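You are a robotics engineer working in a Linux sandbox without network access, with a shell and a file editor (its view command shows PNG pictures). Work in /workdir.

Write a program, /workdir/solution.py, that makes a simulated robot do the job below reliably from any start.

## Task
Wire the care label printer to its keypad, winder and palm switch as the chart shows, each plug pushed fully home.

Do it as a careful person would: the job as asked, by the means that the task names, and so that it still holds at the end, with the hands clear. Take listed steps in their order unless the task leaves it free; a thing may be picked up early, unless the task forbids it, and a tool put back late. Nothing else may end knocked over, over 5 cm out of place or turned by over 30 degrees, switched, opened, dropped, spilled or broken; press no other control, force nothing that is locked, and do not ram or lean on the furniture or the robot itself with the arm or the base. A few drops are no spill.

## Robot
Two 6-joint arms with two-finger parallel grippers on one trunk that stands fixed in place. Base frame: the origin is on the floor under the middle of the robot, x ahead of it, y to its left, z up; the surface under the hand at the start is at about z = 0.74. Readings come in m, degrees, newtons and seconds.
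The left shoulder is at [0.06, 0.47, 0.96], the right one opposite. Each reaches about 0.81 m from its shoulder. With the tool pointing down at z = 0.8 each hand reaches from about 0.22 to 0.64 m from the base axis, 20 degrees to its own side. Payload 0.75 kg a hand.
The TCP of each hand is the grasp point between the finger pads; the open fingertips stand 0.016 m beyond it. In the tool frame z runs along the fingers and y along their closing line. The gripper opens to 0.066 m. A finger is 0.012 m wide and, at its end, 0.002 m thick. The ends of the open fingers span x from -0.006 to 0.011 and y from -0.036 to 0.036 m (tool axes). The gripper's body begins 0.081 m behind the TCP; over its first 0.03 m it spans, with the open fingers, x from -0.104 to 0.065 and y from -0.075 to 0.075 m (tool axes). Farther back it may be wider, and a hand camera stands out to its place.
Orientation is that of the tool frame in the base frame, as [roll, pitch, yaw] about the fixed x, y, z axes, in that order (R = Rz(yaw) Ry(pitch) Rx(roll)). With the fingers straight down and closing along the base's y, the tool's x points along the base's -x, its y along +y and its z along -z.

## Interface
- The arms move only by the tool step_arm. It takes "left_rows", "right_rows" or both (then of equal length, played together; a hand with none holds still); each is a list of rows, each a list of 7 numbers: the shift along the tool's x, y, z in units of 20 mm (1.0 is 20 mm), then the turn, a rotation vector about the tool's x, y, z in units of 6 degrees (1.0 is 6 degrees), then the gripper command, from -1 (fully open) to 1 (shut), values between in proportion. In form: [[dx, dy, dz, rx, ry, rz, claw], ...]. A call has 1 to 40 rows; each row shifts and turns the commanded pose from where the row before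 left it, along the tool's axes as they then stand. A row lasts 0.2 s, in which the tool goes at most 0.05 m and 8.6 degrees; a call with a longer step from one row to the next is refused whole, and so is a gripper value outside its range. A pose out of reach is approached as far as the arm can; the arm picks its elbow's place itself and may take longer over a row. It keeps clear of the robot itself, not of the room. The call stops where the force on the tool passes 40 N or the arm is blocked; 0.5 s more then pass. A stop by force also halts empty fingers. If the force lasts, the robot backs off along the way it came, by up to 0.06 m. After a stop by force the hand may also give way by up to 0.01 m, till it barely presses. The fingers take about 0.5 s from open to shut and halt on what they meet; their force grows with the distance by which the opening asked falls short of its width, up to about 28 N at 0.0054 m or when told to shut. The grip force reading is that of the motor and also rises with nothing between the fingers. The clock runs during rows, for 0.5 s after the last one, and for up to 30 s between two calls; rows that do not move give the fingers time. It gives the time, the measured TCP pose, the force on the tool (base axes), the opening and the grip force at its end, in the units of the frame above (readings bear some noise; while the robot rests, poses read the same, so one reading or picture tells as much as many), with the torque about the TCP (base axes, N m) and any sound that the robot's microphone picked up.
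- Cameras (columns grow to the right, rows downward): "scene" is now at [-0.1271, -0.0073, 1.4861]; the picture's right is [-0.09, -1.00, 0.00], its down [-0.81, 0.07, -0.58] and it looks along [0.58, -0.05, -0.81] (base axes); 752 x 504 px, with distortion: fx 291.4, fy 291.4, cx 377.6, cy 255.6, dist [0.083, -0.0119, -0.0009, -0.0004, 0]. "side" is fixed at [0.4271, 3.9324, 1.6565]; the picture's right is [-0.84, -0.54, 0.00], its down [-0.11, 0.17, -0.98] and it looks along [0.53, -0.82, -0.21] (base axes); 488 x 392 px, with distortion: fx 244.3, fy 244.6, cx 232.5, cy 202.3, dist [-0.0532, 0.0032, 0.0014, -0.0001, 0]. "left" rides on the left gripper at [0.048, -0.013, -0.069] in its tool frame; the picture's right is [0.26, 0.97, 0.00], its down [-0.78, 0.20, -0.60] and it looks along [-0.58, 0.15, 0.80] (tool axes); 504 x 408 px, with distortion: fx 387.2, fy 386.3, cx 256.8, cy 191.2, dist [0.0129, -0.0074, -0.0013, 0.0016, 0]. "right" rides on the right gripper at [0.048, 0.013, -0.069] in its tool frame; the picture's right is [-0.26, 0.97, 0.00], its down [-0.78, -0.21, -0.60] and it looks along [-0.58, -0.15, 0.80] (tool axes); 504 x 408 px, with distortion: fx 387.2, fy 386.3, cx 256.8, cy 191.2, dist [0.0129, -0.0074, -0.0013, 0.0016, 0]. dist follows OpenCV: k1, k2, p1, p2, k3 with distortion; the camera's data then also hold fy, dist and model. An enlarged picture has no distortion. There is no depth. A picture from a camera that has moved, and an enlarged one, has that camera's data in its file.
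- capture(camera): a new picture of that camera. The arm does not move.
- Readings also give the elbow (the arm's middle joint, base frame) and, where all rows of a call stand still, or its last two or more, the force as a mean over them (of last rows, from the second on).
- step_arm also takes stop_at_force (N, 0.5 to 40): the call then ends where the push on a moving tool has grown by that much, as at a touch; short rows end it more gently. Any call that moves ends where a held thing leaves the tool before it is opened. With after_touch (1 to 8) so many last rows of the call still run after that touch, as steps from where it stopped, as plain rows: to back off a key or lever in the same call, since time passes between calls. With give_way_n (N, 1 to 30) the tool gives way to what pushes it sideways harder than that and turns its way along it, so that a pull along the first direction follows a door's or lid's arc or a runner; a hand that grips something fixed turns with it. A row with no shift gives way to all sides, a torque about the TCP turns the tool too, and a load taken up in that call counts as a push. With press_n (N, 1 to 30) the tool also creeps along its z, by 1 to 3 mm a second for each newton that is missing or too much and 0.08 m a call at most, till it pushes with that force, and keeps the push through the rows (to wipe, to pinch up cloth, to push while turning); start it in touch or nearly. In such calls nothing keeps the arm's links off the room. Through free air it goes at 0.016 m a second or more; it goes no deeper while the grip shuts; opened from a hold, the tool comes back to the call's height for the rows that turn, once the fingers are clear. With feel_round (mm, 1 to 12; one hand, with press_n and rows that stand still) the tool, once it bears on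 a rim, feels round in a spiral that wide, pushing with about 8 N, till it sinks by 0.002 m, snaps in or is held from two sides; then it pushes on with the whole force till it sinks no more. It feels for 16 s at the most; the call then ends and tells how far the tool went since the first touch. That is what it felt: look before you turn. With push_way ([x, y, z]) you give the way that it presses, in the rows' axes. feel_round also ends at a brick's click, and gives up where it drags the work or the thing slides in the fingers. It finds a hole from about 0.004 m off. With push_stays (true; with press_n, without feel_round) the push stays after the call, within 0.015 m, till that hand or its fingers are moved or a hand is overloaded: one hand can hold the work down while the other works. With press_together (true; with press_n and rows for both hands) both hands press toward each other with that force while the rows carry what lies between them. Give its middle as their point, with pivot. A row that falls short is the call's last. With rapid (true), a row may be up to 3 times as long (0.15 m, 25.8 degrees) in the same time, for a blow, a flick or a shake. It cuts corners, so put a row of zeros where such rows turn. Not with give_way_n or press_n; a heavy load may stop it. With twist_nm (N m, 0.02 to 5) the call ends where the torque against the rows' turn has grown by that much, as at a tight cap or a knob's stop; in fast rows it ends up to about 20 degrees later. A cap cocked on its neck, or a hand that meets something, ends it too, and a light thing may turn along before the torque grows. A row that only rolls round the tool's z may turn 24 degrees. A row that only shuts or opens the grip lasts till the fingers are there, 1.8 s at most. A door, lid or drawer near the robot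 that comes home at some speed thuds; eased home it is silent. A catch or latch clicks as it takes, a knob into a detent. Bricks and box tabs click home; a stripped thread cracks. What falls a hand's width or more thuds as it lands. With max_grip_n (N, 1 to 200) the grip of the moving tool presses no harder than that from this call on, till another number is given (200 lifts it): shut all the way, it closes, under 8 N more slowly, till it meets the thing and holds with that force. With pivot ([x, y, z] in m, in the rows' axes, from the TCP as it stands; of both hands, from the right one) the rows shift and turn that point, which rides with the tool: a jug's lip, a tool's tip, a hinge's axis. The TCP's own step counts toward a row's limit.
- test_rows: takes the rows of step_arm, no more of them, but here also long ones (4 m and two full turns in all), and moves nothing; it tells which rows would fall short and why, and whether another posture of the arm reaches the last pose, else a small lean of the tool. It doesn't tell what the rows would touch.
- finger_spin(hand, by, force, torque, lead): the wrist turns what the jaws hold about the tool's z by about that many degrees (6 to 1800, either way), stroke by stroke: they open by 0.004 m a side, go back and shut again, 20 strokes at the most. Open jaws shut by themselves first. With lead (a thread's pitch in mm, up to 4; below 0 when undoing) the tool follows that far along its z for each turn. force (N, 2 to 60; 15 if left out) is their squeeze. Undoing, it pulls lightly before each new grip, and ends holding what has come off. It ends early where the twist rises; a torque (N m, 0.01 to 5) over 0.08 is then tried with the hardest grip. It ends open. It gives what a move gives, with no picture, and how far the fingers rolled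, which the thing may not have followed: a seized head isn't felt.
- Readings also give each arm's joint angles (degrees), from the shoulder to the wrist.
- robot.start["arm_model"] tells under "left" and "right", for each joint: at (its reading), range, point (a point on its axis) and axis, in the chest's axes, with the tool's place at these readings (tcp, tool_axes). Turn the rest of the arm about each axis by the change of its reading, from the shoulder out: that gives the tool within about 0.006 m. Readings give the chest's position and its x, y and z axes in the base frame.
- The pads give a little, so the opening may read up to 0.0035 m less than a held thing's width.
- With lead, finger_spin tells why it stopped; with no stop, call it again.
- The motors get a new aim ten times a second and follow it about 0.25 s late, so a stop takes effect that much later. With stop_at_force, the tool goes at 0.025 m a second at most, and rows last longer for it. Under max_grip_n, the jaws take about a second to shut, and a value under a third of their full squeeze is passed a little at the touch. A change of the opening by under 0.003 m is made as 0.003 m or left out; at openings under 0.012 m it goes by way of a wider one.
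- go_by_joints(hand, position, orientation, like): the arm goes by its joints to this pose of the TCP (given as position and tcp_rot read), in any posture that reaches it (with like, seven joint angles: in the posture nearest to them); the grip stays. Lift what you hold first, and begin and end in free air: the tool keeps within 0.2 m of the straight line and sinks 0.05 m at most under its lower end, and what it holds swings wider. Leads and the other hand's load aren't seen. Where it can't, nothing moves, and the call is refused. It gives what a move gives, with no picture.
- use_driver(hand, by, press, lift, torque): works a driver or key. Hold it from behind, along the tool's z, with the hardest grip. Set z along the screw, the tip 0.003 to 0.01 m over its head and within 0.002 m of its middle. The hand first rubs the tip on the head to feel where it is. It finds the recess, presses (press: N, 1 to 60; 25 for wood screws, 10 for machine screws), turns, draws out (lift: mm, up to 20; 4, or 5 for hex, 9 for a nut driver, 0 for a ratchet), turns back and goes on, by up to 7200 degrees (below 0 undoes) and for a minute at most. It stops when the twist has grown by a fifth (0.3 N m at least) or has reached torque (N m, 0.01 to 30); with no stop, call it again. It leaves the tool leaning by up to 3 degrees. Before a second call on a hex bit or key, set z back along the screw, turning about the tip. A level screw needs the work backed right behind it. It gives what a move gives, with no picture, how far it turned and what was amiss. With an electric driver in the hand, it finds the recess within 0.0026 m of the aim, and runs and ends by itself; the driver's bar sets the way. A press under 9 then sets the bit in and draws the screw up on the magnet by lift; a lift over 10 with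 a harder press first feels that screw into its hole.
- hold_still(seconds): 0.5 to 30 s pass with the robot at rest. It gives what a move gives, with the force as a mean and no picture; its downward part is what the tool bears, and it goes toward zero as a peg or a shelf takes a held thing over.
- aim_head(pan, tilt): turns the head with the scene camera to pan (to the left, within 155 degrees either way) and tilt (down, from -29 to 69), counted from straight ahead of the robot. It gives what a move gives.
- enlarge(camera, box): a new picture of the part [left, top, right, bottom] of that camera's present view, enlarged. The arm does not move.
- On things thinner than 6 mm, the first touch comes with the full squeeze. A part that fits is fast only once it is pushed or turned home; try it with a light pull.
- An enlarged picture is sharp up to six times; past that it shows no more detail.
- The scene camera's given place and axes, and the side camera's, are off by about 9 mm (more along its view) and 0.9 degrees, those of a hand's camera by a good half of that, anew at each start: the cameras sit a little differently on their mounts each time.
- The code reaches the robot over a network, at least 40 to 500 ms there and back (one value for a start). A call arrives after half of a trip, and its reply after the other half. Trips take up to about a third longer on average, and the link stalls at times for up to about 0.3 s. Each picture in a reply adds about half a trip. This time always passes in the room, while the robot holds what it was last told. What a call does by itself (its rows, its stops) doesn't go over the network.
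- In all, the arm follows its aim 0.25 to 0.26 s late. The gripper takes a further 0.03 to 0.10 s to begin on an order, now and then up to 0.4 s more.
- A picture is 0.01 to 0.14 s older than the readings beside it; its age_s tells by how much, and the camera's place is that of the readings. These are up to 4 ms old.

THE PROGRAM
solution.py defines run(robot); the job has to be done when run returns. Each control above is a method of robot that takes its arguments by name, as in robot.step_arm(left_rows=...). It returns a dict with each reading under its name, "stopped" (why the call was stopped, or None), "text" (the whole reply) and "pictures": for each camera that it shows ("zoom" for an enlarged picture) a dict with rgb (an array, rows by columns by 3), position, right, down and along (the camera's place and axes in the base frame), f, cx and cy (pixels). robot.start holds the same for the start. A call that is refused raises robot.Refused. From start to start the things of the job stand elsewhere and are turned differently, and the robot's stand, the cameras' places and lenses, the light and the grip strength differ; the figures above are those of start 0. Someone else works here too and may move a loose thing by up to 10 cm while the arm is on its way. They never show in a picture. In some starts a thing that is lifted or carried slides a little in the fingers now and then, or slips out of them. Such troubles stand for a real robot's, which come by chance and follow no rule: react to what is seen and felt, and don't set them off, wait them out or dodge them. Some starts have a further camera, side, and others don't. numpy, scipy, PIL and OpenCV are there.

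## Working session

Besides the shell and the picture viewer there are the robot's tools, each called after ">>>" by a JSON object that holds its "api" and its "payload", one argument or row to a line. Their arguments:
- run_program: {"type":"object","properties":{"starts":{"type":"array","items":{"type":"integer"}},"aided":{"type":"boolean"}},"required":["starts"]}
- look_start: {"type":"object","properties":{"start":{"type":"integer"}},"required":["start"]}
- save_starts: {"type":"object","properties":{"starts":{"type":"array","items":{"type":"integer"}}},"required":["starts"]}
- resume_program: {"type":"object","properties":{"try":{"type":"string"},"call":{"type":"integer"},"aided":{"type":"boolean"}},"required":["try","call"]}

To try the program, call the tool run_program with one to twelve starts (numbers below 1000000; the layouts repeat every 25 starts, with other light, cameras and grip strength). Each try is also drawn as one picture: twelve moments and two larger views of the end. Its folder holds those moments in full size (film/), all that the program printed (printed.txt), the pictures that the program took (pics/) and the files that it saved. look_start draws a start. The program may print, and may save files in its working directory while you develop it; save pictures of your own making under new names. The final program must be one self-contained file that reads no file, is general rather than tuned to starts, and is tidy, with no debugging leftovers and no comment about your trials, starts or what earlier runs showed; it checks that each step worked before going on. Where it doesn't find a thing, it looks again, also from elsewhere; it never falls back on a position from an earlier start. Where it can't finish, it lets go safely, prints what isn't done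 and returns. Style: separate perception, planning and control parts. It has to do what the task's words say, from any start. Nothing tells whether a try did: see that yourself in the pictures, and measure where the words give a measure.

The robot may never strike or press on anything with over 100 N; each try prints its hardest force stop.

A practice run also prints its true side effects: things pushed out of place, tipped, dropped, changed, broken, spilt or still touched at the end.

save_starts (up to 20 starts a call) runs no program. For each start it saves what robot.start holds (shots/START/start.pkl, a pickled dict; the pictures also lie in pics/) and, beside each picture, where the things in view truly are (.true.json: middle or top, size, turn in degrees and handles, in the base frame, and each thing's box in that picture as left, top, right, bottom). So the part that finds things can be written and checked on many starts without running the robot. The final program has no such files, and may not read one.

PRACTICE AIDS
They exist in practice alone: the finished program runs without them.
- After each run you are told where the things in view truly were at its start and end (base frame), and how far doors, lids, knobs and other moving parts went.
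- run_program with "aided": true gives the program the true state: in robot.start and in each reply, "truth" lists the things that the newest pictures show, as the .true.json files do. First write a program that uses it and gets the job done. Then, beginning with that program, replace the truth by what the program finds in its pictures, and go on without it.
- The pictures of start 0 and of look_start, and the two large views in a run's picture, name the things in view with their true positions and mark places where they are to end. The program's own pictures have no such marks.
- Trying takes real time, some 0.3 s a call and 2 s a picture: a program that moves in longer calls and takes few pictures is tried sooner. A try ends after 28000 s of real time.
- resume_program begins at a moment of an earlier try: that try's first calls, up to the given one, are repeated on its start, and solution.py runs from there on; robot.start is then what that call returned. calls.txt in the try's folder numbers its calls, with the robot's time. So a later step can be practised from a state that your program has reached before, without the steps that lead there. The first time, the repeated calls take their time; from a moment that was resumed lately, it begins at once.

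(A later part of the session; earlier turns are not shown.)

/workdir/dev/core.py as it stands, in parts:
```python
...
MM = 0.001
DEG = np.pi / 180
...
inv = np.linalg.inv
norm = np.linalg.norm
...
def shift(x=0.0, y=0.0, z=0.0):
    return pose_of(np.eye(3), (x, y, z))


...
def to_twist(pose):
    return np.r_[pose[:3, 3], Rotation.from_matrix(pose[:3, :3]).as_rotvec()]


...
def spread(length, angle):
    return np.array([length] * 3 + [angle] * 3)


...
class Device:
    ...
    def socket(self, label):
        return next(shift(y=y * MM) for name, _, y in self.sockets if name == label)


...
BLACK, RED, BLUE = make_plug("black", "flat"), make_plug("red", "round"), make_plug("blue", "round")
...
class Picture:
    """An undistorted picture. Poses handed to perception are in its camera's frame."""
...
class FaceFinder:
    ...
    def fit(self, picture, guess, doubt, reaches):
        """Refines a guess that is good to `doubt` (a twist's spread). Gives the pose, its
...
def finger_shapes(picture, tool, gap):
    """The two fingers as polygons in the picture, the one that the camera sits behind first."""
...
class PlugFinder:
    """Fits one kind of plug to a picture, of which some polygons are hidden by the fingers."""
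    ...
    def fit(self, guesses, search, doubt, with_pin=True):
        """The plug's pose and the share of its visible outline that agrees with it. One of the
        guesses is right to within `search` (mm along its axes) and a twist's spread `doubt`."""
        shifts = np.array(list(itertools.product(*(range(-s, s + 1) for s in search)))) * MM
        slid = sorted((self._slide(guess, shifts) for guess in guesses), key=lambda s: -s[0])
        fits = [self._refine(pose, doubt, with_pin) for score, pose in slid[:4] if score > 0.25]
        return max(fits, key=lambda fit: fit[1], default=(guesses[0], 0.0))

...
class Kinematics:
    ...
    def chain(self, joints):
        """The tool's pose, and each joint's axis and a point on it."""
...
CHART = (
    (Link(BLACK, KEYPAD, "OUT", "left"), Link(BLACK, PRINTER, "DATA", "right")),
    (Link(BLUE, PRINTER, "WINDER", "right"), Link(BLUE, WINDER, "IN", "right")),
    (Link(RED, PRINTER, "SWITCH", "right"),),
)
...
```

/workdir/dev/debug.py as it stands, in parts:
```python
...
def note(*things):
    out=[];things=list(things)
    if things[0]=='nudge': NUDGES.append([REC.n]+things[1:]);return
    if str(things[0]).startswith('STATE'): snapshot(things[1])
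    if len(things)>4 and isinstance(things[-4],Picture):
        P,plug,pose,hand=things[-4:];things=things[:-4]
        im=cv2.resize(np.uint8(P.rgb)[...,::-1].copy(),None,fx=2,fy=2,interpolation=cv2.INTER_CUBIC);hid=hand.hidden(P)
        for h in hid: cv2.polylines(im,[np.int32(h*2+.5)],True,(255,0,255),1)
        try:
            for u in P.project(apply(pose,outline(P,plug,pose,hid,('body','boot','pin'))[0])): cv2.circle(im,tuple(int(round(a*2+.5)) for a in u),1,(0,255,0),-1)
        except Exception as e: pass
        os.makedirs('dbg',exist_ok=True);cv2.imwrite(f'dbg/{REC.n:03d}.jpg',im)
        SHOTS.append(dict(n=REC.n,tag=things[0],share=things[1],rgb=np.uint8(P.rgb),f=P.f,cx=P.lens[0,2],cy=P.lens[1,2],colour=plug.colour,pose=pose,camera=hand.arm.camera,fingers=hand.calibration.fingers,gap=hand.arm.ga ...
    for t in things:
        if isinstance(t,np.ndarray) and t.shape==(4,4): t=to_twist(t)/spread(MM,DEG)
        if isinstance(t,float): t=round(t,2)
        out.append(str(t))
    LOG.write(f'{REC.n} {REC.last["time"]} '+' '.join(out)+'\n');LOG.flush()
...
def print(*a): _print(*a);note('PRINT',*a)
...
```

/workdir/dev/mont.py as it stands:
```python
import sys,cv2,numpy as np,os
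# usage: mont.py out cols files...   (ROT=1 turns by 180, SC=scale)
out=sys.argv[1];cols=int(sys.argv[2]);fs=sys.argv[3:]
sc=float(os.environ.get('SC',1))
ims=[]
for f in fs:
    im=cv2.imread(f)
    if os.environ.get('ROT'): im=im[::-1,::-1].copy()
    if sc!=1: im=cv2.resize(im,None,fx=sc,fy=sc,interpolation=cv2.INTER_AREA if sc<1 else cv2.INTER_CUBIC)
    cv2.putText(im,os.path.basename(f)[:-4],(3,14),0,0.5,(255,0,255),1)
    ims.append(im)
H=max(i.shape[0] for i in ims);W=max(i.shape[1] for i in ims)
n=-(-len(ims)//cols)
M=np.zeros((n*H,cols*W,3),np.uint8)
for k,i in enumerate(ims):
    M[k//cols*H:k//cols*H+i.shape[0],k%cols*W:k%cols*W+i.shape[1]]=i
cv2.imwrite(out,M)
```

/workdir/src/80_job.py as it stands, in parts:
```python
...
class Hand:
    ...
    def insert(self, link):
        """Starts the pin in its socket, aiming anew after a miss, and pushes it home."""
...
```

```bash
cd /workdir; sed -i "s/outline(P,plug,pose,hid,('body','boot','pin'))/outline(P,plug,pose,hid,True)/" dev/debug.py; ROT=1 SC=0.45 python3 dev/mont.py v/a.jpg 3 runs/019_start3/dbg/{059,064,115}.jpg runs/019_start2/dbg/086.jpg runs/019_start4/dbg/153.jpg runs/019_start4/dbg/116.jpg; python3 dev/t_fit.py 019
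```

```text
019_start1 59 held flat 0.88 0.99 [ 0.83 -0.02  0.29 -0.21 -3.03 -0.43]
019_start1 90 sock flat 0.9 0.93 [ 0.74  0.4  -0.31 -1.59 -3.08 -0.52]
019_start1 148 sock flat 0.88 0.94 [ 1.22 -0.41 -0.34  1.71 -2.52  1.3 ]
019_start3 61 held flat 0.77 0.94 [ 0.77 -0.16  0.49 -1.22 -3.82 -0.86]
019_start3 64 held flat 0.63 0.78 [  0.42  -0.69   1.26   1.   -13.88  -2.23]
019_start3 67 held flat 0.81 0.98 [ 0.03 -0.41  2.08 -2.06 -7.25 -1.25]
019_start3 89 sock flat 0.85 0.91 [-5.71  0.11 -0.1  -0.56 -5.21 -3.82]
019_start3 115 sock flat 0.59 0.93 [ 2.47 -0.85 -1.54  2.82 -5.34 -6.04]
019_start4 116 held flat 0.65 0.93 [ 1.07 -0.13  0.56 -1.04 -4.66 -0.9 ]
('bench', 'flat') 24 [-0.02 -0.01  0.1   0.05 -0.29 -0.07  1.  ] [0.24 0.07 0.5  1.2  0.63 0.21 0.04]
('bench', 'round') 36 [-0.01  0.    0.37  0.47  0.01 -0.01  1.  ] [0.08 0.03 0.46 0.81 0.25 0.02 0.03]
('empty', 'flat') 8 [-0. -0. -0. -0. -0. -0.  0.] [0.65 0.58 0.09 0.26 6.18 0.74 0.08]
('empty', 'round') 12 [ 0.  0.  0. -0.  0.  0.  0.] [0. 0. 0. 0. 0. 0. 0.]
('held', 'flat') 36 [ 0.06 -0.   -0.01  0.01 -0.21 -0.02  0.99] [0.3  0.14 0.42 0.57 2.73 0.47 0.04]
('held', 'round') 48 [ 0.04 -0.   -0.02  0.   -0.04  0.    0.99] [0.06 0.01 0.05 0.08 0.09 0.02 0.02]
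('sock', 'flat') 10 [ 0.04  0.    0.19 -0.08 -0.98 -0.12  0.92] [2.04 0.36 0.59 1.35 1.86 2.2  0.01]
('sock', 'round') 12 [0.26 0.16 0.39 1.7  0.47 0.05 0.99] [0.25 0.1  0.11 0.64 0.19 0.19 0.02]
0.08531582040130777
```

View /workdir/v/a.jpg

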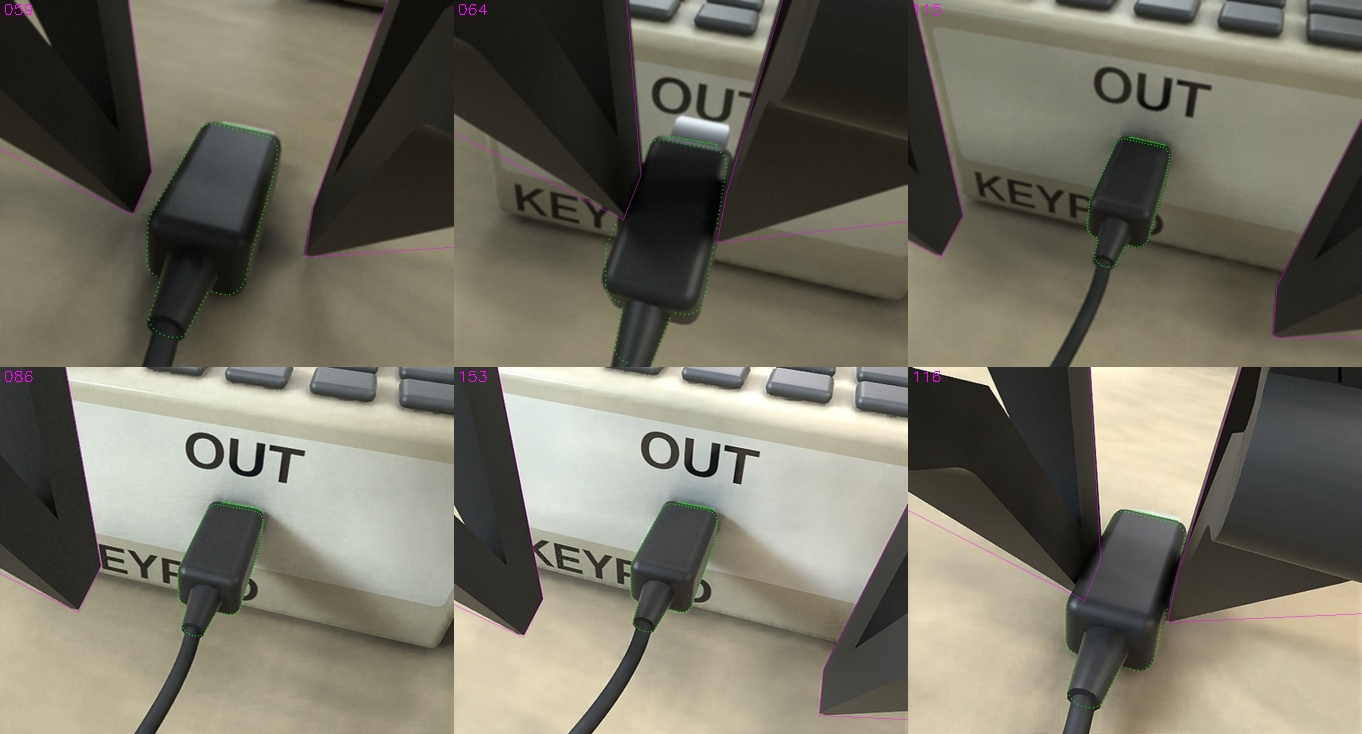

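```bash
cd /workdir; cat > dev/t_seat.py <<'EOF'
import pickle,sys,cv2,numpy as np,glob,time
sys.path.insert(0,'dev')
from core import *
np.set_printoptions(precision=2, suppress=True, linewidth=220)
PL={p.colour:p for p in (BLACK,RED,BLUE)}
def pic(s): return Picture(dict(rgb=s['rgb'],f=s['f'],cx=s['cx'],cy=s['cy']))
for D in ([5,.7,.5,2,1.5,1.5],[5,.5,.25,2,.5,.7],[5,.3,.1,1,.2,.3]):
 print(D);D=np.array(D)*spread(MM,DEG)
 for d in sorted(sum([glob.glob(f'runs/{a}*') for a in sys.argv[1:]],[])):
  for s in pickle.load(open(d+'/shots.pkl','rb')):
    if s['tag']!='plug' or s['held'] or s['gap']<.05 or s['share']<.5 or s['colour']!='black': continue
    P=pic(s);pl=PL[s['colour']];F=PlugFinder(P,pl,finger_shapes(P,s['fingers'],s['gap']));w=s['camera']@s['pose']
    if w[2,3]<.76: continue
    so=min([s['faces'][l.device.name]@l.device.socket(l.label) for l in itertools.chain(*CHART) if l.device.name in s['faces']],key=lambda p:norm(p[:3,3]-w[:3,3]))
    g=inv(s['camera'])@so
    pose,sh=F.fit([g@shift(-pl.pin_length/2)],(int(pl.pin_length*500)+2,1,0),D,False)
    print('  ',d[5:],s['n'],round(sh,2),to_twist(inv(g)@pose)/spread(MM,DEG))
EOF
python3 dev/t_seat.py 019
```

```text
[5, 0.7, 0.5, 2, 1.5, 1.5]
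   019_start1 90 0.92 [-0.3   0.22  0.23 -0.32 -0.92  0.04]
   019_start1 148 0.91 [-0.06 -0.22  0.29  0.61 -0.17  0.68]
   019_start2 86 0.94 [-0.06  0.13  0.34 -1.34 -0.66 -0.08]
   019_start2 133 0.89 [-0.11 -0.25  0.07 -0.19 -0.57  0.09]
   019_start3 89 0.88 [-6.95  0.06  0.51  0.99 -2.25 -3.06]
   019_start3 115 0.86 [-0.59 -1.44  0.02  1.39 -0.84 -5.98]
   019_start3 152 0.9 [-0.2  -0.12  0.37  0.64 -0.65  1.28]
   019_start3 221 0.9 [ 0.26  0.11  0.56  0.72 -1.11  0.15]
   019_start4 95 0.91 [-1.1  -0.25  0.26  0.08 -1.03 -0.16]
   019_start4 153 0.93 [ 0.1   0.36  0.39 -1.37 -0.07 -0.25]
[5, 0.5, 0.25, 2, 0.5, 0.7]
   019_start1 90 0.91 [-0.35  0.24  0.16 -0.17 -0.38  0.18]
   019_start1 148 0.91 [ 0.03 -0.26  0.18  0.73 -0.13  0.64]
   019_start2 86 0.94 [-0.03  0.14  0.25 -1.43 -0.4  -0.03]
   019_start2 133 0.9 [-0.18 -0.26  0.06 -0.33 -0.23 -0.02]
   019_start3 89 0.86 [-7.03  0.14  0.3   0.98 -0.51 -2.59]
   019_start3 115 0.62 [-0.99 -0.67  0.21  2.3  -0.13 -3.42]
   019_start3 152 0.9 [-0.16 -0.12  0.29  0.65 -0.45  1.28]
   019_start3 221 0.88 [ 0.34  0.05  0.36  0.66 -0.55 -0.01]
   019_start4 95 0.9 [-1.2  -0.24  0.22 -0.01 -0.43 -0.24]
   019_start4 153 0.93 [ 0.31  0.42  0.21 -1.52 -0.15 -0.26]
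[5, 0.3, 0.1, 1, 0.2, 0.3]
   019_start1 90 0.91 [-0.3   0.24  0.05 -0.19 -0.13  0.17]
   019_start1 148 0.91 [ 0.14 -0.34  0.06  0.51 -0.02  0.49]
   019_start2 86 0.94 [ 0.12  0.23  0.06 -0.69 -0.11  0.1 ]
   019_start2 133 0.91 [-0.16 -0.28  0.01 -0.3  -0.06 -0.04]
   019_start3 89 0.64 [-6.74  0.68  0.01  1.45  0.02 -1.35]
   019_start3 115 0.39 [-0.79 -0.09  0.02  0.91 -0.01 -0.42]
   019_start3 152 0.89 [-0.08 -0.22  0.11  0.46 -0.21  0.99]
   019_start3 221 0.91 [ 0.54 -0.02  0.09  0.57 -0.15 -0.1 ]
   019_start4 95 0.9 [-1.13 -0.25  0.07  0.02 -0.13 -0.22]
   019_start4 153 0.93 [ 0.45  0.51  0.06 -0.94 -0.05 -0.17]
```

```bash
cd /workdir; cat runs/019_start4/printed.txt; ls runs/019_start4/film; sed -n 60,75p runs/019_start4/calls.txt | cut -c1-200; grep -n "push\|poke\|inspect" runs/019_start4/log.txt | head -20
```

```text
done: black plug in OUT of the keypad
done: black plug in DATA of the printer
done: blue plug in WINDER of the printer
done: blue plug in IN of the winder
done: red plug in SWITCH of the printer
00_0s.png
01_26s.png
02_51s.png
03_79s.png
04_105s.png
05_134s.png
06_179s.png
07_222s.png
08_281s.png
09_348s.png
10_430s.png
11_523s.png
60 109.0 s enlarge
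61 110.9 s step_arm
62 111.1 s enlarge
63 112.6 s step_arm
64 113.8 s step_arm
65 114.0 s enlarge
66 115.9 s step_arm
67 116.1 s enlarge
68 118.4 s step_arm
69 121.3 s step_arm
70 121.6 s enlarge
71 123.7 s step_arm
72 123.9 s enlarge
73 124.3 s enlarge
74 125.8 s step_arm
75 126.0 s enlarge
20:51 93.5 inspect black plug in DATA of the printer None
37:81 133.8 poke [ 0.  -1.8 -2.  -0.1  0.3 -0.6] [-14.4 -12.8   4.3]
38:81 133.8 STATE push black plug in DATA of the printer
39:82 136.2 push 2.0 2.0 False [ 2.   0.6 -0.6  0.1 -0.2 -0.4] [-13.1 -10.9   4.1]
40:83 138.7 push 2.0 2.45 False [ 2.4  0.8 -0.6 -0.1  0.2 -0.6] [-15.1 -11.2   5.8]
41:84 141.1 push 5.0 0.88 False [ 2.7  0.6 -0.6  0.2  0.  -0.2] [-16.   -9.4   3. ]
42:85 143.5 push 8.0 0.82 False [ 4.1  0.7 -0.5  0.2 -0.3 -0.2] [-18.9  -9.2   1.8]
43:86 145.8 push 8.0 1.94 False [ 4.8  0.8 -0.6  0.1 -0.1 -0.4] [-20.7  -9.9   1.6]
44:87 148.2 push 9.5 1.2 False [ 5.   0.8 -0.6 -0.  -0.2 -0.2] [-19.5  -9.    1.3]
46:88 150.5 push 11.0 0.71 True [ 8.5  0.9 -0.1  0.3 -0.5  0. ] [-19.1  -5.2  -0.7]
49:95 160.1 inspect black plug in DATA of the printer [-1.  -0.3  0.3 -0.4 -1.6 -0.1]
52:101 173.3 inspect black plug in OUT of the keypad None
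68:131 214.1 poke [-0.9 -1.3  0.5 -0.4  0.5  0.3] [-8.7  8.   2.4]
69:131 214.1 STATE push black plug in OUT of the keypad
70:132 216.4 push 2.0 2.0 False [-0.3 -0.9  0.4 -0.3  0.5  0.3] [-14.   10.5   3.6]
75:139 225.3 poke [ 1.1 -0.1  0.5 -0.   0.1  0.5] [-7.7  6.4  2.3]
76:139 225.3 STATE push black plug in OUT of the keypad
77:140 227.7 push 2.0 2.0 False [ 1.8 -0.6  0.5  0.2  0.   0.3] [-13.8  10.9   2.6]
78:141 230.0 push 5.0 1.23 False [ 2.9 -0.4  0.6  0.3 -0.2 -0. ] [-15.9   9.2   0.8]
79:142 232.4 push 5.0 1.56 False [ 3.9 -0.3  0.5  0.1  0.1 -0.1] [-15.5   9.1   1.7]
```

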